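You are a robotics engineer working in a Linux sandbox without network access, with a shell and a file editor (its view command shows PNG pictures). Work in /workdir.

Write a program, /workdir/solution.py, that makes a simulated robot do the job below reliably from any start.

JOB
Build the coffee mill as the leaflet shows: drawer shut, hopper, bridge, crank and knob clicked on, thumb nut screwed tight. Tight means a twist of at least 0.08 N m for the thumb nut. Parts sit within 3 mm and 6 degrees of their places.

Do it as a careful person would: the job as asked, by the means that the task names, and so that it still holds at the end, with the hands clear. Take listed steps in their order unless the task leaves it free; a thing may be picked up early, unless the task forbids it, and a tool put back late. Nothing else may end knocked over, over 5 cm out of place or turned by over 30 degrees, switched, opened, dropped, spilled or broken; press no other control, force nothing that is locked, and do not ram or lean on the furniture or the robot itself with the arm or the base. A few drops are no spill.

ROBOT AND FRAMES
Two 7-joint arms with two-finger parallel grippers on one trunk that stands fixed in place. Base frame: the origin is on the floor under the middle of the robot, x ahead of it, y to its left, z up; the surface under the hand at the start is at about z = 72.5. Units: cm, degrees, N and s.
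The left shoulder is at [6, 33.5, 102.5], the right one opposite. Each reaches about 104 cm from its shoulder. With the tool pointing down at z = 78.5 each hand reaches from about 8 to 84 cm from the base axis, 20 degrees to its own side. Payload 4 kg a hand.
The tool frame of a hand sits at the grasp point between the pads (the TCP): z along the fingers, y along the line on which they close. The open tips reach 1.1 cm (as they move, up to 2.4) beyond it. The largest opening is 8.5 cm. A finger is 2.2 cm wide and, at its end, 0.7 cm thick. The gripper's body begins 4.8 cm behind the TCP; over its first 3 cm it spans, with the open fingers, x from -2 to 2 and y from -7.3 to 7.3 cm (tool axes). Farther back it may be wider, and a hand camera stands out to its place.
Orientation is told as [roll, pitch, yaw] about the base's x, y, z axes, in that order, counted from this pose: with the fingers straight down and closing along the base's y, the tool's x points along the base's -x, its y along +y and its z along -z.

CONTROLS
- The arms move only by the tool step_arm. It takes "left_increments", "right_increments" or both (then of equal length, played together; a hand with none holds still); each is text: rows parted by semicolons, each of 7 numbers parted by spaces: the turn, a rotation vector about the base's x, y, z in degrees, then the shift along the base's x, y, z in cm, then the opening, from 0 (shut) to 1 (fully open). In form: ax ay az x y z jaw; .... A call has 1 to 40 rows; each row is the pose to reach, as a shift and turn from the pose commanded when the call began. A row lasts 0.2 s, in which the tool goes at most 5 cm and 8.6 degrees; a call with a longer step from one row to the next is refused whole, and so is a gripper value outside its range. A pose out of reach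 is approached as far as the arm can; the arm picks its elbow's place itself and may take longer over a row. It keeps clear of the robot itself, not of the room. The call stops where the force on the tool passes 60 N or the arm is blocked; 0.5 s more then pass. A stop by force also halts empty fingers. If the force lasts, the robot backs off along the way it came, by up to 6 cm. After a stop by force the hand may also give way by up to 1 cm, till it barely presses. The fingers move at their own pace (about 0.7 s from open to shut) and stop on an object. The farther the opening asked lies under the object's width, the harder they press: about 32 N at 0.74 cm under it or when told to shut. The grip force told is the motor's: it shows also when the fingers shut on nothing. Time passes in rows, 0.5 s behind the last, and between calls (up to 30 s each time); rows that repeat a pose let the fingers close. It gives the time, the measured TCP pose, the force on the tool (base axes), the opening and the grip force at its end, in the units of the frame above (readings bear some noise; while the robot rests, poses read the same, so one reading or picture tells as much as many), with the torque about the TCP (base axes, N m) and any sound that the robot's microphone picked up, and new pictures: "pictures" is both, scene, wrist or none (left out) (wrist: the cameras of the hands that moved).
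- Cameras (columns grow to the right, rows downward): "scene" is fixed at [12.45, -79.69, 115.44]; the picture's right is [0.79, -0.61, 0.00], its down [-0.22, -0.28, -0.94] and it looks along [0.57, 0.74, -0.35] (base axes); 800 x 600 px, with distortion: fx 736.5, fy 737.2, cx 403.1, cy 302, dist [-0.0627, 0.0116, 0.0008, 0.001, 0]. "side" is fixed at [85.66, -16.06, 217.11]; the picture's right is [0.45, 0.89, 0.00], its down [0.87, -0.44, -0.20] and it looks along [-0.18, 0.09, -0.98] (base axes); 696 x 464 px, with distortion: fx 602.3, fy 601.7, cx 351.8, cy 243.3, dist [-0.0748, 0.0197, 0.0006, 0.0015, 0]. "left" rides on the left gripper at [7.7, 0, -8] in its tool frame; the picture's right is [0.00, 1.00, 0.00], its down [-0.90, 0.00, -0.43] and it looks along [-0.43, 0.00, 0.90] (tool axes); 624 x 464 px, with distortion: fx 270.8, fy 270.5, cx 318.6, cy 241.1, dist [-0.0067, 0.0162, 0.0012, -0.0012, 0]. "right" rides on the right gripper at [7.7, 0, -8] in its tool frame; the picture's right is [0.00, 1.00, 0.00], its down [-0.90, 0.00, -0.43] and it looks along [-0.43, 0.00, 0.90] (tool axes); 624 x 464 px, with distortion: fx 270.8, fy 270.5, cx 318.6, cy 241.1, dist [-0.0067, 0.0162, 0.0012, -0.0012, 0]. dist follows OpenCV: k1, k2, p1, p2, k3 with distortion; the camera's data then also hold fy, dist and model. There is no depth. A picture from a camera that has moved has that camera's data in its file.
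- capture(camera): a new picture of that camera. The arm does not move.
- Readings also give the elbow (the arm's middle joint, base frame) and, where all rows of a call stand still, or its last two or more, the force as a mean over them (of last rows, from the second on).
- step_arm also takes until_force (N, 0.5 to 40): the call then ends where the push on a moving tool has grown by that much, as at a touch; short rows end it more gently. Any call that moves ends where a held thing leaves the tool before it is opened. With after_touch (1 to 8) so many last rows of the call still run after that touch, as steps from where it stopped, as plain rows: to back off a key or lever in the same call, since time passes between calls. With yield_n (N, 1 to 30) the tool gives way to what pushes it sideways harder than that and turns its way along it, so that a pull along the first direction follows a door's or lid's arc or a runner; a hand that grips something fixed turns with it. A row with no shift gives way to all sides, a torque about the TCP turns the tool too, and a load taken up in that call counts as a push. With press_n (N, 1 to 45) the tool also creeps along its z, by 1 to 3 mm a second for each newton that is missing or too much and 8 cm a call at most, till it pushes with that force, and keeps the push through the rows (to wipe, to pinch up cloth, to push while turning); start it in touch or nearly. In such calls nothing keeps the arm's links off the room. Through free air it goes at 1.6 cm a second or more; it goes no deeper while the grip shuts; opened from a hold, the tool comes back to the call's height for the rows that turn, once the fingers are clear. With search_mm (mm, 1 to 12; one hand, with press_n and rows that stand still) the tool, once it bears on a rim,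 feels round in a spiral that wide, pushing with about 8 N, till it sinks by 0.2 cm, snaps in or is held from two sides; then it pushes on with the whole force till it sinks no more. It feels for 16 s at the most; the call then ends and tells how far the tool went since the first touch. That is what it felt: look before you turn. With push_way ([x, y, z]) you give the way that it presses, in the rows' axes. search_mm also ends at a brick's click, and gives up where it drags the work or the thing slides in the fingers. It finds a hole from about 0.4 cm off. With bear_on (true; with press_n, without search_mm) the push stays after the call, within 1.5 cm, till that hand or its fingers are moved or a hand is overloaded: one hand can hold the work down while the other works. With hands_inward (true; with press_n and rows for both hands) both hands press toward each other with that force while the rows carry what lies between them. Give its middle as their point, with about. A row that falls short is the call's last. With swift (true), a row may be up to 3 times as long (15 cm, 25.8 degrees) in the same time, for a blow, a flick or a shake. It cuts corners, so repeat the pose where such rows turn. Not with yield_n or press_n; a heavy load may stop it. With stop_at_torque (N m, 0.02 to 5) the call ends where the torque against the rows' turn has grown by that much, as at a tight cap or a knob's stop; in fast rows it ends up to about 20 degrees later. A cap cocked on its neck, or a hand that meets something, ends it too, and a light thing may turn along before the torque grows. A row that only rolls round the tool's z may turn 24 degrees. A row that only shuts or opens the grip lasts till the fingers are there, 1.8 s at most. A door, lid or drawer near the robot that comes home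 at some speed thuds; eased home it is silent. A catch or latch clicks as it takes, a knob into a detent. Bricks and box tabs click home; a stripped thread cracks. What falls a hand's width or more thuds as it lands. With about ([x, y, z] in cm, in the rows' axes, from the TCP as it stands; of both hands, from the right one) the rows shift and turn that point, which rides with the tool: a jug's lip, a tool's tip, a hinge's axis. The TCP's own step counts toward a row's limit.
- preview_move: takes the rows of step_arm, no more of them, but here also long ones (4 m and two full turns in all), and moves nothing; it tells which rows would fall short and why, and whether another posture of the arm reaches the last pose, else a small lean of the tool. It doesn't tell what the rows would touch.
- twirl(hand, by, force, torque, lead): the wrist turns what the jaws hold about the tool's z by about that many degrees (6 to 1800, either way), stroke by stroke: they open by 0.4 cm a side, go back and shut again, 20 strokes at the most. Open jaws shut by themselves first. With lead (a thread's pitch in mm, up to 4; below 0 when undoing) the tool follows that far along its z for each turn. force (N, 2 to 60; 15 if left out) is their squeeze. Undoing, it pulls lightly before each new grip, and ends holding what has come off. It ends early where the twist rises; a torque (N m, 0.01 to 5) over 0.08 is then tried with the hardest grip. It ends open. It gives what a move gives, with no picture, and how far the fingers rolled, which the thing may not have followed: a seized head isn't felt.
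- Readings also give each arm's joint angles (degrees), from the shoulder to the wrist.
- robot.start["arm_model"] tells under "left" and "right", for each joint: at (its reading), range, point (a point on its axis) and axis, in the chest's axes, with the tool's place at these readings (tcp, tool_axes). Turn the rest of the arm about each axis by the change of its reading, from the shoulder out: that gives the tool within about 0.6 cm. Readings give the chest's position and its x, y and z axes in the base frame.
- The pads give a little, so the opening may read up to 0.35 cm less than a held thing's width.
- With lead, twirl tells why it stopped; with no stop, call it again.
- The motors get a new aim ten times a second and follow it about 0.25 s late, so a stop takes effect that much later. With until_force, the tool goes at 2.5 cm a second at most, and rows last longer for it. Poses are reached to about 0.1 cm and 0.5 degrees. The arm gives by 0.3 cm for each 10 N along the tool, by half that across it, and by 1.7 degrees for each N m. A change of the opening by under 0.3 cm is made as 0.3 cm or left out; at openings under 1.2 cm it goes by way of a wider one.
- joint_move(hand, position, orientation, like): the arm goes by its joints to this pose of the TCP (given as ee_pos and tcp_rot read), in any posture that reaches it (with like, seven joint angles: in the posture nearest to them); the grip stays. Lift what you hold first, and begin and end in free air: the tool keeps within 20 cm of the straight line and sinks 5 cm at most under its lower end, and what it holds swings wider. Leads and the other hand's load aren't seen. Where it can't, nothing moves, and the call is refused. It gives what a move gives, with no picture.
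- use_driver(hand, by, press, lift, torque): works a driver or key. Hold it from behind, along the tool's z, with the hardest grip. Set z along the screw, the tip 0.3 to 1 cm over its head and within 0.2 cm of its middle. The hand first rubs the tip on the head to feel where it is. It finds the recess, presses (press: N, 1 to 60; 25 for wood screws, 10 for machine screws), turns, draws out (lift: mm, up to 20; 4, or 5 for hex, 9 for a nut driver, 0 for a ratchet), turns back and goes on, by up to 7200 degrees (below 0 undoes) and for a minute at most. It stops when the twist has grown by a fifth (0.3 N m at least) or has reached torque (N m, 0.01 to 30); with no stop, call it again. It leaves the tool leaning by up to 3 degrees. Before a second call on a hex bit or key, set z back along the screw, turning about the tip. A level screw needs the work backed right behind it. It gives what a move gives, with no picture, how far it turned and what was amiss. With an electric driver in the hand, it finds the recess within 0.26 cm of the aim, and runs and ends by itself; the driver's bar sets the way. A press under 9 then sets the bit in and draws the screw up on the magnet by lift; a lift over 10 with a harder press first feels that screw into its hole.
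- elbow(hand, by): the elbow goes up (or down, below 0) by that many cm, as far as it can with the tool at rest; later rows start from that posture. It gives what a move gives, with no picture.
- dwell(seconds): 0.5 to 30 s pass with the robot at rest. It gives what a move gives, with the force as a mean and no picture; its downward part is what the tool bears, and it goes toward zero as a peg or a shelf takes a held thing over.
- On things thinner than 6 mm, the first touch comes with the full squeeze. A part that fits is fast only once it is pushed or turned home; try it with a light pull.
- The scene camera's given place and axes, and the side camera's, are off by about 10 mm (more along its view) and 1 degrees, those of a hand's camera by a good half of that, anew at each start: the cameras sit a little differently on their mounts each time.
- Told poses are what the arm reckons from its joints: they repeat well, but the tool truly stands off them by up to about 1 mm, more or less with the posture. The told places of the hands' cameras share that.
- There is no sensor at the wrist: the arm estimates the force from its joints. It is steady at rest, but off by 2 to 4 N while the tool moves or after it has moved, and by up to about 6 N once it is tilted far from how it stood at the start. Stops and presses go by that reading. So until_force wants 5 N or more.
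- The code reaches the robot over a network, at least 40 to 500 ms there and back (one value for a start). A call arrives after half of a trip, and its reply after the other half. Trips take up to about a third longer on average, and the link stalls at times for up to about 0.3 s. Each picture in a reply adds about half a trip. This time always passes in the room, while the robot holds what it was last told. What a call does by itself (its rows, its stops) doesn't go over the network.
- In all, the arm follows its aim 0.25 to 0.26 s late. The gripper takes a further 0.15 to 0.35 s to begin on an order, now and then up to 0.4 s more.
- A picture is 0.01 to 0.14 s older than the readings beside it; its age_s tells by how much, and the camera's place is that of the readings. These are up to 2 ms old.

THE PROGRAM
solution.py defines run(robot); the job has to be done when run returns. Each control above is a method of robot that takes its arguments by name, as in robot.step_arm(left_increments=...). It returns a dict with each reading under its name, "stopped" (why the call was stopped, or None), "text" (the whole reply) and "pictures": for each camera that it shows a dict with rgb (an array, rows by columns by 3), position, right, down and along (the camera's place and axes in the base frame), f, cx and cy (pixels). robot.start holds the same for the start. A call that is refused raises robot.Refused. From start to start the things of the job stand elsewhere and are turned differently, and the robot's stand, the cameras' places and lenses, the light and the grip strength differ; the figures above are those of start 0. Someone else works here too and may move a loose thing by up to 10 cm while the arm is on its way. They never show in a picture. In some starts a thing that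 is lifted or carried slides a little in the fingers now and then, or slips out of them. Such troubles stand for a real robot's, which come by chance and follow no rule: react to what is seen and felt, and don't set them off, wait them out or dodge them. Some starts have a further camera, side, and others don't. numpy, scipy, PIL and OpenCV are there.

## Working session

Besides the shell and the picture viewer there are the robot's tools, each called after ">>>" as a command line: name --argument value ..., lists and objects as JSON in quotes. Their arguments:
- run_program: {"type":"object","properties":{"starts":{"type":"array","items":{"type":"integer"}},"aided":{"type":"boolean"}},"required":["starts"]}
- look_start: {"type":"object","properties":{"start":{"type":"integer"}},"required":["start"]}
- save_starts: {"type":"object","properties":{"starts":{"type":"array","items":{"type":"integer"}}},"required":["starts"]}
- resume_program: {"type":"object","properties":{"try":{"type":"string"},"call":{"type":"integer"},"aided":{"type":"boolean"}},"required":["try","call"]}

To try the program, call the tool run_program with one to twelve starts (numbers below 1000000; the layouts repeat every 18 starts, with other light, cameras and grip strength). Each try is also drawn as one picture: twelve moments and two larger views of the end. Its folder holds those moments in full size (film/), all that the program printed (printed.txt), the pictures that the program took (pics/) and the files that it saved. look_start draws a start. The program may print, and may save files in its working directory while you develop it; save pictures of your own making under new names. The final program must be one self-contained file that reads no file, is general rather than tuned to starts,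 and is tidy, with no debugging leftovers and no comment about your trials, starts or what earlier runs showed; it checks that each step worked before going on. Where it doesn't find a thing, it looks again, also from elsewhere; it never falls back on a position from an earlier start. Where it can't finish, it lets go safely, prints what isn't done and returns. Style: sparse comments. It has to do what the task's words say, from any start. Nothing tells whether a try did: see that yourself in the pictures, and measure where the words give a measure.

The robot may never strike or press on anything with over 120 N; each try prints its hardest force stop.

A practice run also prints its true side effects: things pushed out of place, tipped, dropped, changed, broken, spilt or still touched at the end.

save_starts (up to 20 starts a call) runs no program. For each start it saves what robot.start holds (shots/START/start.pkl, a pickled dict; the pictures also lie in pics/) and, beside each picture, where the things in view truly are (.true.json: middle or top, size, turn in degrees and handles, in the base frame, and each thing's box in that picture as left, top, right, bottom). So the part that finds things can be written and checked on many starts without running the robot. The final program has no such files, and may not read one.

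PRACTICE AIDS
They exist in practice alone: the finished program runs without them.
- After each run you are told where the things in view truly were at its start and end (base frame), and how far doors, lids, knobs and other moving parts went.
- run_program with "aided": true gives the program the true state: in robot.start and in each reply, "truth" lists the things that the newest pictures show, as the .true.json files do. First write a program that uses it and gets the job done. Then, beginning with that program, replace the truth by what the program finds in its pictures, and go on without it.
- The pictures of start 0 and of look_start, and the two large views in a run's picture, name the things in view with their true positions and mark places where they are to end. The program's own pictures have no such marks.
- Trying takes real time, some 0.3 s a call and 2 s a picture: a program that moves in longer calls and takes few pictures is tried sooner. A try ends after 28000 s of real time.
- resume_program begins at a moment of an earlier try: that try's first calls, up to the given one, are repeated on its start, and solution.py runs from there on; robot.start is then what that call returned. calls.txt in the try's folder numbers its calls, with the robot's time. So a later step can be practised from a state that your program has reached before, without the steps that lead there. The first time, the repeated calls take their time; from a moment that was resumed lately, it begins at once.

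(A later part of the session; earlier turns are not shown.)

```bash
cd /workdir && ls && wc -l src/*.py && cat src/a_geometry.py src/b_shapes.py
```

```text
__pycache__
dev.py
mont.py
mounts.pkl
old
old2
ov
pics
runs
shots
solution.py
src
start0
state.pkl
t.py
truth.py
v
  102 src/a_geometry.py
  184 src/b_shapes.py
  204 src/c_vision.py
  144 src/d_scene.py
  199 src/e_robot.py
  415 src/f_job.py
 1248 total
"""Builds the coffee mill. Parts are found by matching their outlines in the hand cameras' pictures."""
import copy
from dataclasses import dataclass
from functools import lru_cache

import cv2
import numpy as np
from scipy.spatial.transform import Rotation

TABLE = 72.5
UP = np.array([0.0, 0.0, 1.0])
TOOL_DOWN = np.diag([-1.0, 1.0, -1.0])


class Trouble(Exception):
    pass


class Slip(Trouble):
    pass


# ---------------------------------------------------------------- geometry

def turn(vector):
    return cv2.Rodrigues(np.radians(np.asarray(vector, float)))[0]


def turn_of(matrix):
    return np.degrees(Rotation.from_matrix(matrix).as_rotvec())


def norm(v):
    return np.linalg.norm(v, axis=-1)


def unit(v):
    return np.asarray(v, float) / max(norm(v), 1e-9)


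def wrap(angle, period=360.0):
    return (angle + period / 2) % period - period / 2


def swing(a, b):
    """The shortest turn that takes direction a to direction b."""
    axis = np.cross(a, b)
    return unit(axis) * np.degrees(np.arctan2(norm(axis), a @ b))


def grid(*axes):
    return np.stack(np.meshgrid(*axes, indexing="ij"), -1).reshape(-1, len(axes))


def span(reach, step):
    return np.arange(-round(reach / step), round(reach / step) + 1) * step


class Pose:
    def __init__(self, p=(0, 0, 0), R=None):
        self.p = np.array(p, float)
        self.R = np.eye(3) if R is None else np.array(R, float)

    def __matmul__(self, other):
        if isinstance(other, Pose):
            return Pose(self.p + self.R @ other.p, self.R @ other.R)
        return np.asarray(other, float) @ self.R.T + self.p

    def inv(self):
        return Pose(-self.R.T @ self.p, self.R.T)

    def moved(self, shift):
        return Pose(self.p + shift, self.R)

    def raised(self, height):
        return self.moved(UP * height)

    def backed(self, distance):
        return self.moved(-distance * self.R[:, 2])

    def turned(self, vector, pivot):
        return Pose(pivot, turn(vector)) @ self.moved(-np.asarray(pivot, float))

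    @property
    def yaw(self):
        return np.degrees(np.arctan2(self.R[1, 0] - self.R[0, 1], self.R[0, 0] + self.R[1, 1]))

    @property
    def tilt(self):
        return np.degrees(np.arccos(np.clip(self.R[2, 2], -1, 1)))


def flat(x, y, z, yaw=0.0):
    return Pose((x, y, z), turn((0, 0, yaw)))


def spin(angle):
    return flat(0, 0, 0, angle)


def tool_pose(p, yaw=0.0, lean=(0, 0, 0)):
    return Pose(p, turn(lean) @ turn((0, 0, yaw)) @ TOOL_DOWN)
from a_geometry import *


# ---------------------------------------------------------------- shapes

class Block:
    """With cut, a solid is a hollow that is open in that direction."""

    def __init__(self, x, y, z, cut=None):
        self.low, self.high = np.array([x, y, z], float).T
        self.corners = grid(x, y, z)
        self.cut = cut

    def depth(self, points):
        return np.minimum(points - self.low, self.high - points).min(-1)

    def skin(self, step):
        points = grid(*(np.linspace(a, b, int(np.ceil((b - a) / step)) + 1) for a, b in zip(self.low, self.high)))
        return points[self.depth(points) < 0.01]

    def edges(self, step):
        axes = np.eye(3)
        for k in range(3):
            i, j = (k + 1) % 3, (k + 2) % 3
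            count = max(1, round((self.high[k] - self.low[k]) / step))
            for a, b in grid((-1, 1), (-1, 1)):
                p = np.zeros((count, 3))
                p[:, k] = self.low[k] + (np.arange(count) + 0.5) / count * (self.high[k] - self.low[k])
                p[:, i] = (self.high if a > 0 else self.low)[i]
                p[:, j] = (self.high if b > 0 else self.low)[j]
                yield p, axes[k], a * axes[i], b * axes[j], True


class Lathe:
    """A profile of (radius, height) corners, anticlockwise, turned about its z."""
    CELL = 0.02

    def __init__(self, profile, pose=None, cut=None):
        self.profile = np.array(profile, float)
        self.pose = pose or Pose()
        self.cut = cut
        self.corners = np.concatenate([self.pose.p + self.ring(np.arange(16) * np.pi / 8, r, z) for r, z in profile])
        self.low = self.profile[:, 1].min() - 0.3
        cells = np.round((self.profile - (0, self.low)) / self.CELL).astype(np.int32)
        inner = cv2.fillPoly(np.zeros(cells.max(0)[::-1] + 16, np.uint8), [cells], 1)
        self.field = self.CELL * (cv2.distanceTransform(inner, cv2.DIST_L2, 3) - cv2.distanceTransform(1 - inner, cv2.DIST_L2, 3))

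    def ring(self, angle, r, z):
        return np.stack(np.broadcast_arrays(r * np.cos(angle), r * np.sin(angle), z), -1) @ self.pose.R.T

    def depth(self, points):
        q = self.pose.inv() @ points
        cells = np.array([q[..., 2] - self.low, np.hypot(q[..., 0], q[..., 1])]) / self.CELL + 0.5
        rows, cols = (np.clip(c, 0, size - 1) for c, size in zip(cells, self.field.shape))
        return self.field[rows.astype(int), cols.astype(int)] - self.CELL * np.hypot(cells[0] - rows, cells[1] - cols)

    def edges(self, step):
        runs = np.roll(self.profile, -1, 0) - self.profile
        normals = runs[:, ::-1] * (1, -1) / norm(runs)[:, None]
        for k, (r, z) in enumerate(self.profile):
            if r > 0:
                count = max(12, round(2 * np.pi * r / step))
                a = np.arange(count) * 2 * np.pi / count
                yield (self.pose.p + self.ring(a, r, z), self.ring(a + np.pi / 2, 1, 0), self.ring(a, *normals[k - 1]),
                       self.ring(a, *normals[k]), normals[k - 1] @ normals[k] < 0.7)
            length = norm(runs[k])
            if normals[k, 0] > 0.05 and length > 0.15 and not self.cut:
                count, half = max(1, round(length / step)), np.pi / 48
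                a = np.repeat(np.arange(48) * 2 * half, count)
                along = self.profile[k] + np.tile((np.arange(count) + 0.5) / count, 48)[:, None] * runs[k]
                yield (self.pose.p + self.ring(a, *along.T), self.ring(a, *runs[k] / length), self.ring(a - half, *normals[k]),
                       self.ring(a + half, *normals[k]), False)


def tube(inner, outer, low, high, x=0.0, cut=None):
    return Lathe([(inner, low), (outer, low), (outer, high), (inner, high)], Pose((x, 0, 0)), cut)


class Shape:
    def __init__(self, colour, step, *solids):
        self.colour, self.solids, self.sights = colour, solids, {}
        columns = []
        for solid in solids:
            for p, tangent, a, b, sharp in solid.edges(step):
                if solid.cut:
                    a, b = (np.where((u @ solid.cut > 0.1)[..., None], u, -u) for u in (a, b))
                columns.append([np.broadcast_to(v, p.shape) for v in (p, tangent, a, b)] + [np.full(len(p), sharp)])
        columns = [np.concatenate(c) for c in zip(*columns)]
        surface = np.abs(self.depth(columns[0])) < 0.035
        self.points, self.tangents, self.side_a, self.side_b, self.sharp = (c[surface] for c in columns)
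        self.low, self.high = self.points.min(0), self.points.max(0)
        self.middle, self.radius = (self.low + self.high) / 2, norm(self.high - self.low) / 2
        self.ray = np.arange(0.1, 2 * self.radius, step * 0.6)
        cloud = np.random.default_rng(0).uniform(self.low, self.high, (3000, 3))
        self.inside = cloud[self.depth(cloud) > 0.06][:40]

    def depth(self, points):
        """How far inside the points are; below zero outside."""
        depth = self.solids[0].depth(points)
        for s in self.solids[1:]:
            if s.cut:
                depth = np.minimum(depth, -np.maximum(s.depth(points), s.depth(points - s.cut)))
            else:
                depth = np.maximum(depth, s.depth(points))
        return depth

    def piece(self, axis, low, high):
        """The same shape with only the edges between these bounds."""
        twin, keep = copy.copy(self), (self.points[:, axis] > low) & (self.points[:, axis] < high)
        for name in ("points", "tangents", "side_a", "side_b", "sharp"):
            setattr(twin, name, getattr(self, name)[keep])
        twin.sights = {}
        return twin

    def seen_from(self, eye, grain):
        """Indices of the edge points that show from there, and which of them are outlines."""
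        key = (grain, *np.round(unit(eye - self.middle) / grain), round(np.log(norm(eye - self.middle)) / grain / 3))
        if key not in self.sights:
            rays = (eye - self.points) / norm(eye - self.points)[:, None]
            a, b = (rays * self.side_a).sum(1) > 0, (rays * self.side_b).sum(1) > 0
            index = np.flatnonzero(((a != b) | (a & self.sharp)) & (np.abs((rays * self.tangents).sum(1)) < 0.96))
            depth = self.depth(self.points[index, None] + rays[index, None] * self.ray[:, None])
            index = index[(depth < 0.05 - 0.04 * np.minimum(self.ray, 4)).all(1)]
            self.sights[key] = index, (a != b)[index]
        return self.sights[key]


# Colours as bounds on log(red / green), log(blue / green) and log(green).
BRASS = (-0.1, -3.0, 3.0), (0.7, -0.55, 6.0)
GILT = (-0.1, -3.0, 4.0), (0.4, -0.45, 6.0)
IRON = (-0.2, -0.36, 0.0), (0.22, 0.2, 4.75)
WALNUT = (0.2, -0.65, 0.0), (0.7, -0.05, 5.3)
BEECH = (0.08, -0.75, 3.8), (0.45, -0.2, 6.0)
GREEN = (-0.35, -0.45, 4.2), (-0.06, -0.05, 6.0)
CREAM = (-0.05, -0.28, 4.6), (0.15, 0.05, 6.0)

LID = Shape(WALNUT, 0.3, Block((-5.92, 5.92), (-5.92, 5.92), (6.15, 8.2)))
CASE = Shape(WALNUT, 0.4, *LID.solids, Block((-5.4, 5.4), (-5.4, 5.4), (1.1, 6.2)), Block((-6.5, 6.5), (-5.4, 6.5), (0.0, 1.2)),
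             Block((-3.77, 3.77), (-5.4, 4.5), (1.2, 5.2), cut=(0, -1, 0)), tube(0, 2.18, 6.2, 8.2, cut=(0, 0, 1)))
DRAWER = Shape(BEECH, 0.35, Block((-3.7, 3.7), (-0.1, 8.8), (0.0, 3.72)), Block((-3.3, 3.3), (-0.05, 8.8), (0.38, 3.72), cut=(0, 0.6, 0.6)),
               Block((-3.35, 3.35), (8.78, 9.2), (0.2, 3.54)), Block((-4.34, 4.34), (-0.76, -0.06), (0.0, 4.35)),
               Lathe([(0, 0.7), (0.4, 0.7), (0.4, 1.5), (1.0, 1.85), (1.0, 2.55), (0.7, 2.9), (0, 2.9)], Pose((0, 0, 2.2), turn((90, 0, 0)))))
RING = Shape(IRON, 0.2, Lathe([(1.44, 0), (1.82, 0), (2.03, 0.21), (2.03, 3.0), (1.62, 3.0)]))
SPINDLE = Shape(IRON, 0.2, Lathe([(0, 0), (0.2, 0), (0.33, 0.15), (0.33, 0.95), (1.25, 0.95), (1.25, 1.65), (0.55, 3.5), (0.49, 3.5),
                                  (0.49, 8.9), (0.37, 8.9), (0.37, 10.2), (0.29, 10.2), (0.29, 11.0), (0.19, 11.15), (0, 11.15)]))
HOPPER = Shape(BRASS, 0.3, Lathe([(2.12, 0), (2.98, 0), (2.98, 0.21), (2.5, 0.26), (2.5, 1.1), (2.95, 1.4), (3.61, 1.9), (4.1, 2.5),
                                  (4.34, 3.2), (4.43, 4.0), (4.25, 4.0), (4.12, 3.2), (3.85, 2.55), (3.36, 2.0), (2.12, 1.24)]))
BRIDGE = Shape(IRON, 0.2, tube(0.63, 1.07, 0.74, 2.08),
               Block((-4.91, -0.8), (-0.68, 0.68), (0.76, 1.18)), Block((0.8, 4.91), (-0.68, 0.68), (0.76, 1.18)),
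               Block((-4.91, -4.56), (-0.68, 0.68), (0, 0.86)), Block((4.56, 4.91), (-0.68, 0.68), (0, 0.86)))
COLLAR = Shape(BRASS, 0.15, tube(0.63, 1.45, 0, 0.8))
CRANK = Shape(IRON, 0.2, tube(0.48, 0.96, 0, 1.17), Block((0.7, 7.3), (-0.57, 0.57), (0.38, 0.8)), tube(0, 0.78, 0.07, 1.02, 7.7),
              Lathe([(0, 0.8), (0.32, 0.8), (0.32, 2.08), (0.22, 2.2), (0, 2.2)], Pose((7.7, 0, 0))))
NUT = Shape(BRASS, 0.15, Lathe([(0.33, 0), (1.17, 0), (1.17, 1.14), (0.87, 1.14), (0.8, 1.44), (0.47, 1.7), (0, 1.8), (0, 0.9), (0.33, 0.9)]))
KNOB = Shape(BEECH, 0.15, Lathe([(0.42, 0), (0.86, 0), (0.86, 1.4), (1.13, 1.7), (1.31, 2.05), (1.34, 2.5), (1.2, 2.9), (0.9, 3.25),
                                 (0.45, 3.44), (0, 3.5), (0, 1.3), (0.42, 1.3)]))
BOARDS = [Shape(colour, 1.0, Block((-11, 11), (-15, 15), (0, 0.8))) for colour in (CREAM, GREEN)]
SOCKET = Shape(CREAM, 0.3, tube(0.4, 1.5, -0.2, 0.8))
SHAFT, TIP = SPINDLE.piece(2, 3.6, 12), SPINDLE.piece(2, 9.05, 12)
LABEL = grid(span(2.2, 0.4), [-6.0], (6.7, 7.1, 7.5))

OPEN = 8.5
CAMERA = Pose((7.7, 0.0, -8.02), turn((0, -25.5, 0)) @ turn((0, 0, 90)))


def tip_reach(gap):
    return np.sqrt(5.7 ** 2 - (gap / 2 - 0.6) ** 2) - 3.28


def finger_blocks(gap):
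    half, tip = gap / 2, tip_reach(gap)
    finger = [(1.1, half + 0.75, tip - 1.5, tip), (1.1, half + 1.35, tip - 4.4, tip - 1.5), (1.5, half + 2.3, tip - 6.0, tip - 4.4),
              (1.9, max(half + 3.2, 5.0), -7.8, tip - 6.0)]
    return [Block((-x, x), sorted((side * half, side * y)), z) for x, y, *z in finger for side in (1, -1)]


@lru_cache(None)
def hand_points(gap):
    """Points on the hand in the tool's frame, and the room that each needs."""
    body = [Block((-2.2, 2.2), (-6.4, 6.4), (-10.3, -4.8)), Block((-3.8, 3.8), (-3.8, 3.8), (-30, -7.8)),
            Block((3.8, 10), (-1.3, 1.3), (-11.5, -8.2)), Block((-6, -3.5), (-2, 2), (-12, -8.3)), Block((3, 7.5), (-4.6, 4.6), (-17, -14.5))]
    fingers = finger_blocks(gap)
    near, far = np.concatenate([b.skin(0.6) for b in fingers[:4]]), np.concatenate([b.skin(1.4) for b in fingers[4:] + body])
    return np.concatenate([near, far]), np.concatenate([np.full(len(near), 0.05), np.full(len(far), 0.4)])
```

```bash
cd /workdir && cat src/c_vision.py src/d_scene.py
```

```text
from b_shapes import *


# ---------------------------------------------------------------- pictures

def sample(image, pixels):
    spots = pixels.reshape(-1, 2).astype(np.float32)
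    values = cv2.remap(image, np.resize(spots, (len(spots) // 512 + 1, 512, 2)), None, cv2.INTER_LINEAR)
    return values.reshape(-1, *image.shape[2:])[:len(spots)].reshape(*pixels.shape[:-1], *image.shape[2:])


class View:
    """A hand camera's picture. mount is that camera's correction, shared by all its pictures."""

    def __init__(self, picture, mount, gap):
        axes = Rotation.from_matrix(np.array([picture[k] for k in ("right", "down", "along")]).T).as_matrix()
        self.told = Pose(picture["position"], axes)
        self.tool = self.told @ CAMERA.inv()
        self.mount = mount
        self.focal = np.array([picture["f"], picture.get("fy", picture["f"])])
        self.centre = np.array([picture["cx"], picture["cy"]])
        self.dist = picture.get("dist", np.zeros(5))
        smooth = cv2.GaussianBlur(np.asarray(picture["rgb"], np.float32)[:, :, :3], (0, 0), 0.7)
        self.slope_x = cv2.Sobel(smooth, -1, 1, 0, scale=1 / 8)
        self.slope_y = cv2.Sobel(smooth, -1, 0, 1, scale=1 / 8)
        self.tint = np.log(smooth + 8) @ np.float32([[1, 0, 0], [-1, -1, 1], [0, 1, 0]])
        self.maps = {}
        self.clear = np.pad(np.ones(np.subtract(smooth.shape[:2], 8), np.float32), 4)
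        half, tip = gap / 2, tip_reach(gap)
        link = [(x, y, z) for x in (-1.4, 1.4) for y, z in ((half, tip - 3.8), (half + 2.2, tip - 4.3), (half / 3 + 5.7, -6.8), (0, -6.8))]
        for corners in [block.corners for block in finger_blocks(gap)[:4]] + [link, np.multiply(link, (1, -1, 1))]:
            self.cover(self.tool @ corners)

    def cover(self, corners):
        hull = cv2.convexHull(np.round(self.project(corners)).astype(np.int32))
        cv2.polylines(cv2.fillConvexPoly(self.clear, hull, 0), [hull], True, 0, 5)

    def without(self, things):
        """The same view with these (shape, pose) pairs masked out."""
        twin = copy.copy(self)
        twin.clear = self.clear.copy()
        for shape, pose in things:
            for solid in shape.solids:
                if not solid.cut:
                    twin.cover(pose @ solid.corners)
        return twin

    def in_tool(self):
        twin = copy.copy(self)
        twin.told, twin.tool = CAMERA, Pose()
        return twin

    def pose(self, extra=0.0):
        d = self.mount + extra
        return self.told @ Pose(d[:3], turn(d[3:]))

    def project(self, points, extra=0.0):
        q = self.pose(extra).inv() @ points
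        depth = np.maximum(q[..., 2], 0.3)
        x, y = np.clip(q[..., 0] / depth, -5, 5), np.clip(q[..., 1] / depth, -5, 5)
        k1, k2, p1, p2, k3 = self.dist
        r2 = np.minimum(x * x + y * y, 2.5)
        gain = 1 + r2 * (k1 + r2 * (k2 + r2 * k3))
        bent = (x * gain + 2 * p1 * x * y + p2 * (r2 + 2 * x * x), y * gain + 2 * p2 * x * y + p1 * (r2 + 2 * y * y))
        return np.stack(bent, -1) * self.focal + self.centre

    def cells(self, points):
        pixels = np.round(self.project(points)).astype(int)
        return tuple(np.clip(pixels[..., 1 - k], 0, self.clear.shape[k] - 1) for k in (0, 1))

    def coloured(self, colour, points):
        """For each point, whether it shows in that colour, and whether it shows at all."""
        if colour not in self.maps:
            self.maps[colour] = cv2.inRange(self.tint, *colour) > 0
        cells = self.cells(points)
        return np.array([self.maps[colour][cells] * self.clear[cells], self.clear[cells]])

    def outline(self, shape, pose, grain=0.02):
        """The shape's visible edge points: indices, outline flags, pixels and normals in the picture."""
        index, outer = shape.seen_from(pose.inv() @ self.pose().p, grain)
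        pixels = self.project(pose @ shape.points[index])
        along = self.project(pose @ (shape.points[index] + 0.05 * shape.tangents[index])) - pixels
        return index, outer, pixels, along[:, ::-1] * (1, -1) / (norm(along)[:, None] + 1e-9)

    def edge_map(self, blur):
        """For each of eight directions, how near a clear edge of that direction is."""
        if blur not in self.maps:
            gx, gy = self.slope_x, self.slope_y
            xx, xy, yy = (gx * gx).sum(2), (gx * gy).sum(2), (gy * gy).sum(2)
            strength, angle = np.sqrt(xx + yy), np.arctan2(2 * xy, xx - yy) / 2
            pixels = np.stack(np.meshgrid(*map(np.arange, strength.shape[::-1])), -1)
            across = np.stack([np.cos(angle), np.sin(angle)], -1)
            ridge = (strength >= sample(strength, pixels + across)) & (strength >= sample(strength, pixels - across))
            edges = strength ** 2 / (strength ** 2 + 25) * ridge
            disc = cv2.getStructuringElement(cv2.MORPH_ELLIPSE, (2 * blur + 1,) * 2)
            layers = [cv2.dilate(np.float32(edges * np.cos(angle - k * np.pi / 8) ** 16), disc) for k in range(8)]
            self.maps[blur] = np.float16([cv2.GaussianBlur(layer, (0, 0), 0.7 * blur) for layer in layers])
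        return self.maps[blur]

    def scores(self, shape, pose, shifts, blur):
        """A rough match for the pose at each of the shifts, as a sum and the most it could be."""
        index, outer, _, normals = self.outline(shape, pose, 0.03 * blur)
        stride = len(index) // 70 + 1
        weight = np.where(outer[::stride], 1.0, 0.4) * stride
        layer = np.round(np.arctan2(normals[::stride, 1], normals[::stride, 0]) / np.pi * 8).astype(int) % 8
        rows, cols = self.cells(pose @ shape.points[index[::stride]] + shifts[:, None])
        clear = self.clear[rows, cols]
        return (self.edge_map(blur)[layer, rows, cols] * clear) @ weight, clear @ weight

    def find_edges(self, shape, pose, reach):
        """For each visible edge point: the offset of the likeliest edge in the picture, how clear that is, and the point's weight."""
        index, outer, pixels, normals = self.outline(shape, pose)
        offsets = span(np.ceil(reach) + 1, 0.5)
        spots = pixels[:, None] + normals[:, None] * offsets[:, None]
        gx, gy, nx, ny = sample(self.slope_x, spots), sample(self.slope_y, spots), *normals.T[:, :, None, None]
        strength, along = norm(gx * nx + gy * ny), norm(gx * ny - gy * nx)
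        straight = strength ** 2 / (strength ** 2 + along ** 2 + 1e-3)
        peak = np.zeros(strength.shape, bool)
        peak[:, 1:-1] = (strength[:, 1:-1] >= strength[:, :-2]) & (strength[:, 1:-1] > strength[:, 2:])
        clear = strength ** 2 / (strength ** 2 + 25) * straight ** 3 * peak * sample(self.clear, spots)
        best = np.clip((clear * strength ** 0.3 * np.exp(-(offsets / reach) ** 2)).argmax(1), 2, len(offsets) - 3)
        rows = np.arange(len(best))
        a, b, c = (strength[rows, best + k] for k in (-2, 0, 2))
        offset = offsets[best] + np.clip((a - c) / (2 * np.minimum(a - 2 * b + c, -1e-3)), -0.5, 0.5)
        weight = np.where(outer, 1.0, 0.45) * (sample(self.clear, pixels) > 0.99)
        return shape.points[index], pixels, normals, offset, clear[rows, best], weight


# How far a fit may stray: cm along, and degrees about, x, y and z.
FREE = (3.0, 3.0, 3.0, 30.0, 30.0, 30.0)
LEVEL = (3.0, 3.0, 0.002, 0.02, 0.02, 30.0)
GRIPPED = (0.3, 0.02, 0.3, 0.2, 4.0, 0.2)
MOUNT = (0.5, 0.5, 0.7, 0.7, 0.7, 0.7)


def fit(shape, start, views, spread=FREE, reaches=(6, 4, 3, 2, 2, 1.5), pivot=None, calibrate=False):
    """Moves the shape's edges onto those in the pictures; calibrate corrects the camera's mount as well."""
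    size = 12 if calibrate else 6
    prior = 1 / np.concatenate([spread, MOUNT])[:size] ** 2
    steps = (np.eye(12) * np.tile([0.01] * 3 + [0.1] * 3, 2))[:size]
    pivot = start @ shape.middle if pivot is None else pivot
    strayed = np.concatenate([np.zeros(6), views[0].mount])

    def placed(d):
        return start.turned(d[3:6], pivot).moved(d[:3])

    for reach in reaches:
        pose, nearby = placed(strayed), [placed(strayed + d) for d in steps]
        rows = []
        for view in views:
            points, pixels, normals, offset, clear, weight = view.find_edges(shape, pose, reach)
            slopes = [((view.project(near @ points, d[6:]) - pixels) * normals).sum(1) / d.sum() for near, d in zip(nearby, steps)]
            rows.append((np.array(slopes).T, offset, clear * weight))
        slopes, offset, clear = (np.concatenate(c) for c in zip(*rows))
        change = np.zeros(size)
        for width in (reach, reach * 0.6, reach * 0.4, reach * 0.3):
            weight = clear / (1 + ((offset - slopes @ change) / width) ** 2) ** 2 / (0.5 * reach) ** 2
            change = np.linalg.solve((slopes.T * weight) @ slopes + np.diag(prior), slopes.T @ (weight * offset) - prior * strayed[:size])
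        strayed[:size] += change
        views[0].mount[:] = strayed[6:]
    return placed(strayed)


def colour_share(colour, points, views):
    hits, shown = sum(view.coloured(colour, points).sum(-1) for view in views)
    return hits / (shown + 5)


def likeness(shape, points, views):
    return np.clip(0.3 + 1.4 * colour_share(shape.colour, points, views), 0, 1)


def match(shape, pose, views, slack=1.0):
    """The share of the shape's outline that the pictures bear out, lessened where its colour is wrong."""
    *_, offset, clear, weight = (np.concatenate(c) for c in zip(*(view.find_edges(shape, pose, 2 * slack) for view in views)))
    share = (weight * clear * np.exp(-(offset / slack) ** 2 / 2)).sum() / (weight.sum() + 8)
    return share * likeness(shape, pose @ shape.inside, views)


def best_fit(shape, starts, views, spread=FREE, pivot=None):
    """The best of the fits from several starting poses, and its match."""
    rough = [fit(shape, start, views, spread, (5, 4, 3), pivot) for start in starts]
    rough.sort(key=lambda pose: -match(shape, pose, views, 1.5))
    fine = [fit(shape, pose, views, spread, (3, 2, 2, 1.5), pivot) for pose in rough[:3]]
    return max(((pose, match(shape, pose, views)) for pose in fine), key=lambda found: found[1])


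def search(shape, poses, shifts, views, blur, count, apart):
    """The likeliest few of the poses, each tried at all the shifts, that lie apart."""
    found = []
    for pose in poses:
        middles = pose @ shape.middle + shifts
        showing = [view for view in views if view.clear[view.cells(middles)].any()]
        colour = likeness(shape, pose @ shape.inside[:12] + shifts[:, None], showing) if showing else np.zeros(1)
        likely = colour > 0.5
        if likely.any():
            hits, most = np.sum([view.scores(shape, pose, shifts[likely], blur) for view in showing], 0)
            score = hits / (most + 15) * colour[likely]
            found += [(score[k], pose.moved(shifts[likely][k])) for k in np.argsort(-score)[:8]]
    best, corners = [], grid(*zip(shape.low, shape.high))
    for _, pose in sorted(found, key=lambda item: -item[0]):
        if len(best) < count and all(norm(pose @ corners - other @ corners).max() > apart for other in best):
            best.append(pose)
    return best
from c_vision import *


# ---------------------------------------------------------------- the things on the table

@dataclass(eq=False)
class Thing:
    shape: Shape
    pose: Pose = None
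    period: float = 180                # of its symmetry about z; 0 where it is round
    rests: tuple = ((0, 0, 0),)        # turns that give the ways it can lie, the usual one first

    @property
    def middle(self):
        return self.pose @ self.shape.middle

    def spins(self, step):
        return np.arange(0, 360, self.period or step)

    def attitudes(self, rests, step):
        """The thing lying on z = 0 with its middle over the origin, in each of these ways, turned in steps."""
        for rest in rests:
            R = turn(rest)
            lying = Pose(-R @ self.shape.middle * (1, 1, 0) - UP * (self.shape.points @ R[2]).min(), R)
            for angle in np.arange(0, max(self.period, 1) if abs(R[2, 2]) > 0.99 else 360, step):
                yield spin(angle) @ lying


@dataclass(eq=False)
class Part(Thing):
    name: str = ""
    side: int = 0                      # the half of the table that is searched first
    hold: tuple = None                 # the point between the pads, which close along its y
    width: float = 0.0
    depths: tuple = (0.5, 0.3)         # how far the finger tips may reach past that point
    pitches: tuple = (0,)
    roll: float = 0.0
    spread: float = 1.8                # how much wider the fingers open
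    seat: tuple = (0, 0, 0)            # its place, in the case's frame
    way: tuple = (0, 0, 1)             # the direction that it comes from
    entry: float = 0.0                 # how far from its seat it is free of the mill
    slack: float = 0.3                 # how far from its seat it may be let go
    snap: tuple = None                 # the gap and the height of the finger tips that press it home

    def grips(self):
        """Tool poses in the part's frame, each with its cost."""
        for angle in self.spins(15):
            for flip in (0, 180) if self.period == 360 or norm(self.hold[:2]) else (0,):
                for pitch in self.pitches:
                    for depth in self.depths:
                        R = turn((self.roll, 0, 0)) @ turn((0, 0, flip)) @ turn((0, pitch, 0)) @ TOOL_DOWN
                        cost = abs(pitch - self.pitches[0]) / 15 + 3 * (self.depths[0] - depth) + (pitch < 0) * abs(pitch) / 40
                        yield cost, spin(angle) @ Pose(self.hold, R).backed(tip_reach(self.width) - depth)


def make_parts():
    sideways, upturned, any_pitch = (0, 90, 0), (180, 0, 0), (0, 15, -15, 30, -30, 45, -45, 60, -60)
    return [
        Part(CASE, name="case", period=90, hold=(0, -4.05, 7.3), width=4.0, depths=(0.8,), spread=2.2),
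        Part(DRAWER, name="drawer", side=1, period=360, hold=(0, 1.6, 2.0), width=7.4, depths=(0.8,), pitches=(0, 15, -15), spread=1.1,
             seat=(0, -5.36, 1.2), way=(0, -1, 0), entry=9.4, slack=4.7),
        Part(RING, name="ring", side=1, period=0, rests=((0, 0, 0), sideways, upturned), hold=(0, 0, 2.6), width=4.06, depths=(0.5, 0.2),
             pitches=any_pitch, seat=(0, 0, 6.2), entry=2.0, slack=0.7),
        Part(SPINDLE, name="spindle", side=1, period=0, rests=((0, 0, 0), (0, 96, 0)), hold=(0, 0, 8.0), width=0.98, depths=(1.0, 0.4, 0.1),
             pitches=(0, 15, -15, 30, -30, 75, 90), seat=(0, 0, 5.4), entry=3.8, slack=0.3),
        Part(HOPPER, name="hopper", side=-1, period=0, rests=((0, 0, 0), upturned, (0, 66, 0)), hold=(0, -4.2, 3.6), width=0.4, depths=(0.8,),
             pitches=(0, 15, -15, 30, -30), roll=5.5, seat=(0, 0, 8.2), entry=8.4, slack=0.45, snap=(7.9, 4.0)),
        Part(BRIDGE, name="bridge", side=1, period=180, rests=((0, 0, 0), (90, 0, 0), upturned), hold=(0, 0, 1.4), width=2.14, depths=(0.85, 0.5),
             pitches=any_pitch[:5], seat=(0, 0, 11.45), entry=5.1, slack=0.45, snap=(1.5, 2.08)),
        Part(COLLAR, name="collar", side=-1, period=0, rests=((0, 0, 0), sideways), hold=(0, 0, 0.5), width=2.9, depths=(0.3, 0.1, -0.1, -0.3),
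             pitches=any_pitch, seat=(0, 0, 13.55), entry=3.0, slack=0.4),
        Part(CRANK, name="crank", side=-1, period=360, rests=((0, 0, 0), (90, 0, 0), (-90, 0, 0), upturned), hold=(0, 0, 0.7), width=1.92,
             depths=(0.5, 0.3, 0.1, -0.1), pitches=any_pitch[:5], seat=(0, 0, 14.35), entry=2.2, slack=0.45, snap=(1.1, 1.17)),
        Part(NUT, name="nut", side=-1, period=0, rests=((0, 0, 0), sideways, (0, 140, 0)), hold=(0, 0, 0.7), width=2.34, depths=(0.5, 0.3, 0.1, -0.1),
             pitches=any_pitch, seat=(0, 0, 15.6), entry=1.0, slack=0.85),
        Part(KNOB, name="knob", side=-1, period=0, rests=((0, 78, 0), (0, 0, 0)), hold=(0, 0, 2.3), width=2.68, depths=(0.9, 0.6, 0.3),
             pitches=(80, 65, 95, 50, 110, 0), seat=(7.7, 0, 15.4), entry=1.2, slack=0.45, snap=(0.0, 3.5)),
    ]


class Scene:
    def __init__(self, parts):
        self.boards = [Thing(shape) for shape in BOARDS]
        self.socket = Thing(SOCKET)
        self.things = self.boards + [self.socket] + parts

    def known(self, skip=()):
        return [thing for thing in self.things if thing.pose and thing not in skip]

    def room(self, points, skip=()):
        """How far each point is from the nearest thing, up to a few cm."""
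        room = points[:, 2] - TABLE
        for thing in self.known(skip):
            local = thing.pose.inv() @ points
            near = (np.abs(local - thing.shape.middle) < thing.shape.high - thing.shape.middle + 8).all(1)
            if near.any():
                room[near] = np.minimum(room[near], -thing.shape.depth(local[near]) - (0 if thing in self.boards else 0.1))
        return room

    def ground(self, point):
        on_board = any(b.pose and b.shape.depth(b.pose.inv() @ (point[0], point[1], b.middle[2])) > 0 for b in self.boards)
        return TABLE + 0.8 * on_board

    def exposure(self, points):
        """How deep the points dip into the unsurveyed room behind and beside the known things."""
        corners = np.concatenate([t.pose @ t.shape.points[::5] for t in self.known()])
        behind = points[:, 0] - corners[:, 0].max() - 2
        beside = np.abs(points[:, 1] - np.clip(points[:, 1], corners[:, 1].min(), corners[:, 1].max())) - 6
        return max(0, (TABLE + np.maximum(np.clip(2 * behind, 0, 26), np.clip(3 * beside, 0, 10)) - points[:, 2]).max())

    def open_views(self, views, point, skip):
        """The views without the things that stand between the camera and the point."""
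        things = self.known([*skip, *self.boards])
        return [view.without([(t.shape, t.pose) for t in things if norm(t.middle - view.told.p) < norm(point - view.told.p) + 1])
                for view in views]

    def detect(self, thing, views, tiles, rests, height=TABLE):
        """Where the thing may lie within those 10 cm tiles: poses with their matches, the best first."""
        shape, others = thing.shape, self.known([thing, *self.boards])
        views = [view.without([(t.shape, t.pose) for t in others]) for view in views]
        step = np.clip(90 / shape.radius, 5, 30)
        poses = [flat(x, y, height + 0.4) @ pose for pose in thing.attitudes(rests, step) for x, y in tiles]
        found = []
        for rough in search(shape, poses, grid(np.arange(-4.5, 5), np.arange(-4.5, 5), [0]), views, 4, 8, max(2, 0.6 * shape.radius)):
            turned = [rough.turned((0, 0, a), rough @ shape.middle) for a in span(step / 2, step / 4)]
            for start in search(shape, turned, grid(span(1, 0.25), span(1, 0.25), (-0.4, 0.4)), views, 2, 1, 0):
                pose = fit(shape, start, views, (1, 1, 0.2, 2, 2, 10), (3, 2, 2))
                found.append((pose, match(shape, pose, views)))
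        return sorted(found, key=lambda item: -item[1])

    def refine(self, part, guess, views):
        """The part's pose from close views, and its match; it may lean on a board's edge."""
        shape, middle = part.shape, guess @ part.shape.middle
        turns = span(30, 6) if part.period or 45 < guess.tilt < 170 else [0]
        starts = search(shape, [guess.turned((0, 0, a), middle) for a in turns], grid(span(1.6, 0.2), span(1.6, 0.2), span(0.4, 0.4)), views, 3, 3, 0.7)
        lean = np.degrees(0.8 / shape.radius)
        starts += [start.turned(turn((0, 0, a)) @ (lean, 0, 0), start @ shape.middle) for start in starts[:1] for a in range(0, 360, 60)]
        pose, score = best_fit(shape, starts + [guess], views)
        ground = self.ground(pose.p)
        if pose.tilt < 6 and abs(pose.p[2] - ground) < 0.3:
            level = fit(shape, flat(*pose.p[:2], ground, pose.yaw), views, (1, 1, 0.002, 0.02, 0.02, 10), (3, 2, 1.5))
            if match(shape, level, views) > score - 0.03:
                return level, score
        return pose, score
```

```bash
cd /workdir && cat src/e_robot.py
```

```text
from d_scene import *


# ---------------------------------------------------------------- arms

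EASY = np.array([-20.0, 40.0, -45.0, 75.0, 25.0, 75.0, 70.0])


class Arm:
    def __init__(self, model, chest):
        self.zero = np.array(model["at"])
        self.low, self.high = np.array(model["range"], float).T + np.outer((1, -1), (4, 4, 4, 12, 4, 4, 4))
        self.points, self.axes = chest @ model["point"], np.array(model["axis"]) @ chest.R.T
        self.tool = chest @ Pose(model["tcp"], np.array(model["tool_axes"]).T)
        self.roll_sense = np.sign(self.axes[6] @ self.tool.R[:, 2])

    def forward(self, joints):
        moved, points, axes = Pose(), [], []
        for point, axis, angle in zip(self.points, self.axes, joints - self.zero):
            points.append(moved @ point)
            axes.append(moved.R @ axis)
            R = turn(axis * angle)
            moved = moved @ Pose(point - R @ point, R)
        return moved @ self.tool, np.array(points), np.array(axes)

    def solve(self, target, joints, any_roll=False):
        """The posture that the arm comes to from these joint angles, or None."""
        joints, free = np.array(joints, float), np.ones(7)
        for _ in range(30):
            tool, points, axes = self.forward(joints)
            twist = swing(tool.R[:, 2], target.R[:, 2]) if any_roll else turn_of(target.R @ tool.R.T)
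            miss = np.concatenate([target.p - tool.p, 30 * np.radians(twist)])
            if norm(miss) < 0.3:
                joints[6] = wrap(joints[6] + self.roll_sense * Pose(R=tool.R.T @ target.R).yaw)
                return joints
            slopes = np.hstack([np.cross(axes, tool.p - points), 30 * axes]).T * free
            step = np.degrees(slopes.T @ np.linalg.solve(slopes @ slopes.T + 2 * np.eye(6), miss))
            wanted = joints + step * min(1, 15 / max(np.abs(step).max(), 1e-9))
            joints = np.clip(wanted, self.low, self.high)
            free = np.where(wanted != joints, 0.2, free)
        return None

    def strain(self, *poses):
        """How awkward these poses are for the arm; infinite where one is out of reach."""
        joints, worst = EASY, 0.0
        for pose in poses:
            joints = self.solve(pose, joints, any_roll=True)
            if joints is None or abs(joints[6]) > 160:
                return np.inf
            worst = max(worst, norm(joints - EASY) / 120 + max(0, 30 - joints[3]) / 15 + max(0, abs(joints[5]) - 100) / 15)
        return worst

    def follows(self, poses, joints):
        for pose in poses:
            joints = self.solve(pose, joints)
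            if joints is None:
                return False
        return True


def line(a, b, step, angle=8.0, long_way=False):
    """Poses from a to b; the tool may roll the long way round."""
    tip = swing(a.R[:, 2], b.R[:, 2])
    roll = Pose(R=(turn(tip) @ a.R).T @ b.R).yaw
    roll -= np.copysign(360, roll) * long_way
    count = int(np.ceil(max(norm(b.p - a.p) / step, np.hypot(norm(tip), roll) / angle, 1)))
    return [Pose(a.p + (b.p - a.p) * k, turn(tip * k) @ a.R @ turn((0, 0, roll * k))) for k in np.arange(1, count + 1) / count]


class Hand:
    def __init__(self, robot, name, scene):
        self.robot, self.name, self.scene = robot, name, scene
        self.side = 1 if name == "left" else -1
        self.arm = Arm(robot.start["arm_model"][name], Pose(robot.start["chest position"], np.array(robot.start["chest axes"]).T))
        self.mount, self.offset = np.zeros(6), np.zeros(3)
        self.load = self.held = None
        self.parked, self.snaps = False, 0
        self.read(robot.start)
        self.aim, self.jaw = self.at, self.gap

    def read(self, reply):
        rot = Rotation.from_euler("xyz", reply[self.name + "_tcp_rot"], degrees=True).as_matrix()
        self.at = Pose(np.array(reply[self.name + "_ee_pos"]) + self.offset, rot @ TOOL_DOWN)
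        self.gap = reply[self.name + "_finger_gap"]
        self.joints = np.array(reply[self.name + "_joint angles"])
        self.snaps += any("heard" in text and ("snap" in text or "click" in text) for text in reply.get("text", "").split("\n"))
        return reply

    def play(self, poses, jaw=None, **options):
        """Runs the poses as rows and tells whether they were cut short."""
        self.jaw, self.parked = self.jaw if jaw is None else jaw, False
        opening = np.clip(self.jaw / OPEN, 0, 1)
        rows = "; ".join(" ".join(f"{v:.3f}" for v in (*turn_of(p.R @ self.aim.R.T), *(p.p - self.aim.p), opening)) for p in poses)
        reply = self.read(self.robot.step_arm(**{self.name + "_increments": rows}, **options))
        cut = bool(reply["stopped"]) or "out of reach" in reply["text"] or norm(self.at.p - poses[-1].p) > 0.8
        self.aim = self.at if cut or "press_n" in options else poses[-1]
        if self.load and ("left the tool" in reply["text"] or self.gap < 0.5 * self.load.width):
            part, self.load = self.load, None
            part.pose = self.at @ self.held
            raise Slip(f"the {part.name} slipped out of the fingers")
        return cut

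    def run(self, poses, jaw=None, **options):
        size = 40 if all(norm(turn_of(pose.R @ poses[0].R.T)) < 80 for pose in poses) else 21
        return any(self.play(poses[k:k + size], jaw, **options) for k in range(0, len(poses), size))

    def go(self, target, speed=2.0, jaw=None, **options):
        return self.run(line(self.aim, target, speed, min(8, 5 * speed)), jaw, **options)

    def grip(self, gap):
        self.play([self.aim], gap)

    def room(self, tool, gap=None, skip=()):
        """How much room the hand and its load have to spare at that pose."""
        points, need = hand_points(round(self.gap if gap is None else gap, 1))
        spare = (self.scene.room(tool @ points, [*skip, self.load]) - need).min()
        if self.load:
            spare = min(spare, self.scene.room(tool @ self.held @ self.load.shape.points[::4], [*skip, self.load]).min())
        return spare

    def route(self, target, gap):
        """Rows along the lowest free way to the target, or None."""
        def room(pose):
            return min(self.room(pose, g) for g in {self.gap, gap})

        least = min(1.0, room(self.aim), room(target)) - 0.1
        for rise in (0, 2, 4, 7, 11, 16, 22):
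            for way in (UP, np.array([-0.6, 0, 0.8]))[:1 + (rise > 0)]:
                for first, second in ((1, 0), (0, 1), (1, 1))[:3 if rise else 1]:
                    a, b = self.aim.moved(way * rise * first), target.moved(way * rise * second)
                    for long_way in (False, True):
                        def path(step, angle):
                            return (line(self.aim, a, step) * first * (rise > 0) + line(a, b, step, angle, long_way)
                                    + line(b, target, step) * second)

                        rows = path(2.5 if self.load else 4.5, 8)
                        if self.arm.follows(rows, self.joints):
                            if all(room(pose) > least for pose in path(1.0, 4)):
                                return rows
                            break
        return None

    def travel(self, target, jaw=None):
        rows = self.route(target, self.gap if jaw is None else jaw)
        if rows is None or self.run(rows + rows[-1:], jaw):
            raise Trouble(f"the {self.name} hand found no free way")

    def free_spot(self, pose, way, gap, least=1.0):
        """The nearest pose along the way from there with a finger's breadth to spare."""
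        spots = (pose.moved(way * d) for d in np.arange(least, 12, 0.5))
        return next((spot for spot in spots if self.room(spot, gap) > 1.0), pose.moved(way * max(least, 4)))

    def withdraw(self, way=None, speed=1.5):
        return self.go(self.free_spot(self.aim, -self.aim.R[:, 2] if way is None else way, self.gap), speed)

    def release(self):
        part, self.load = self.load, None
        part.pose = self.at @ self.held
        self.grip(min(OPEN, part.width + 1.2))
        self.withdraw()

    def park(self):
        if not self.parked:
            for way in (UP, (-0.6, 0, 0.8), (-0.9, 0, 0.4)):
                high = self.aim.moved(np.multiply(way, max(0, TABLE + 29 - self.aim.p[2]) / way[2]))
                if self.arm.follows(line(self.aim, high, 4), self.joints):
                    break
            self.go(high, 4.5)
            self.read(self.robot.joint_move(hand=self.name, position=[36.0, 42.0 * self.side, TABLE + 33], orientation=[0.0, 0.0, 70.0 * self.side],
                                            like=[-55.0, 20.0, -55.0, 100.0, 15.0, 75.0, 110.0]))
            self.aim, self.parked = self.at, True

    def look(self):
        view = View(self.robot.capture(camera=self.name)["pictures"][self.name], self.mount, self.gap)
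        self.offset += 0.3 * (view.tool.p - self.at.p)
        self.aim = self.at = view.tool
        return view

    def look_at(self, point, distance, yaw, pitch):
        """A view of the point, with the tool leaning or farther off where it must; None if there is no such place."""
        outward = np.cross(unit((point - self.arm.points[0]) * (1, 1, 0)), UP)
        for extra, lean, more in sorted(grid((0, 3, 7, 12), (0, 15, 30, 45), (0, 30)), key=lambda o: o[0] / 3 + o[1] / 15 + o[2] / 20):
            R = turn(outward * lean) @ turn((0, 0, self.side * (yaw + more))) @ turn((0, pitch, 0)) @ TOOL_DOWN
            pose = Pose(point - R @ (CAMERA @ (0, 0, distance + extra)), R)
            if self.room(pose, None if self.load else OPEN) > 1.2 and self.arm.strain(pose) < 2.6:
                rows = self.route(pose, self.gap if self.load else OPEN)
                if rows:
                    self.run(rows + rows[-1:], None if self.load else OPEN)
                    view = self.look()
                    return view.without([(self.load.shape, view.tool @ self.held)]) if self.load else view
        return None

    def survey(self, point, distance, angles=((0, 15, 0), (0, 135, 0))):
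        """Views of the point; each angle is an extra distance, a yaw and a pitch."""
        angles = angles[::-1] if self.joints[6] < 70 else angles
        views = [view for view in (self.look_at(point, distance + extra, yaw, pitch) for extra, yaw, pitch in angles) if view]
        if not views:
            raise Trouble(f"the {self.name} hand cannot get a view there")
        return views
```

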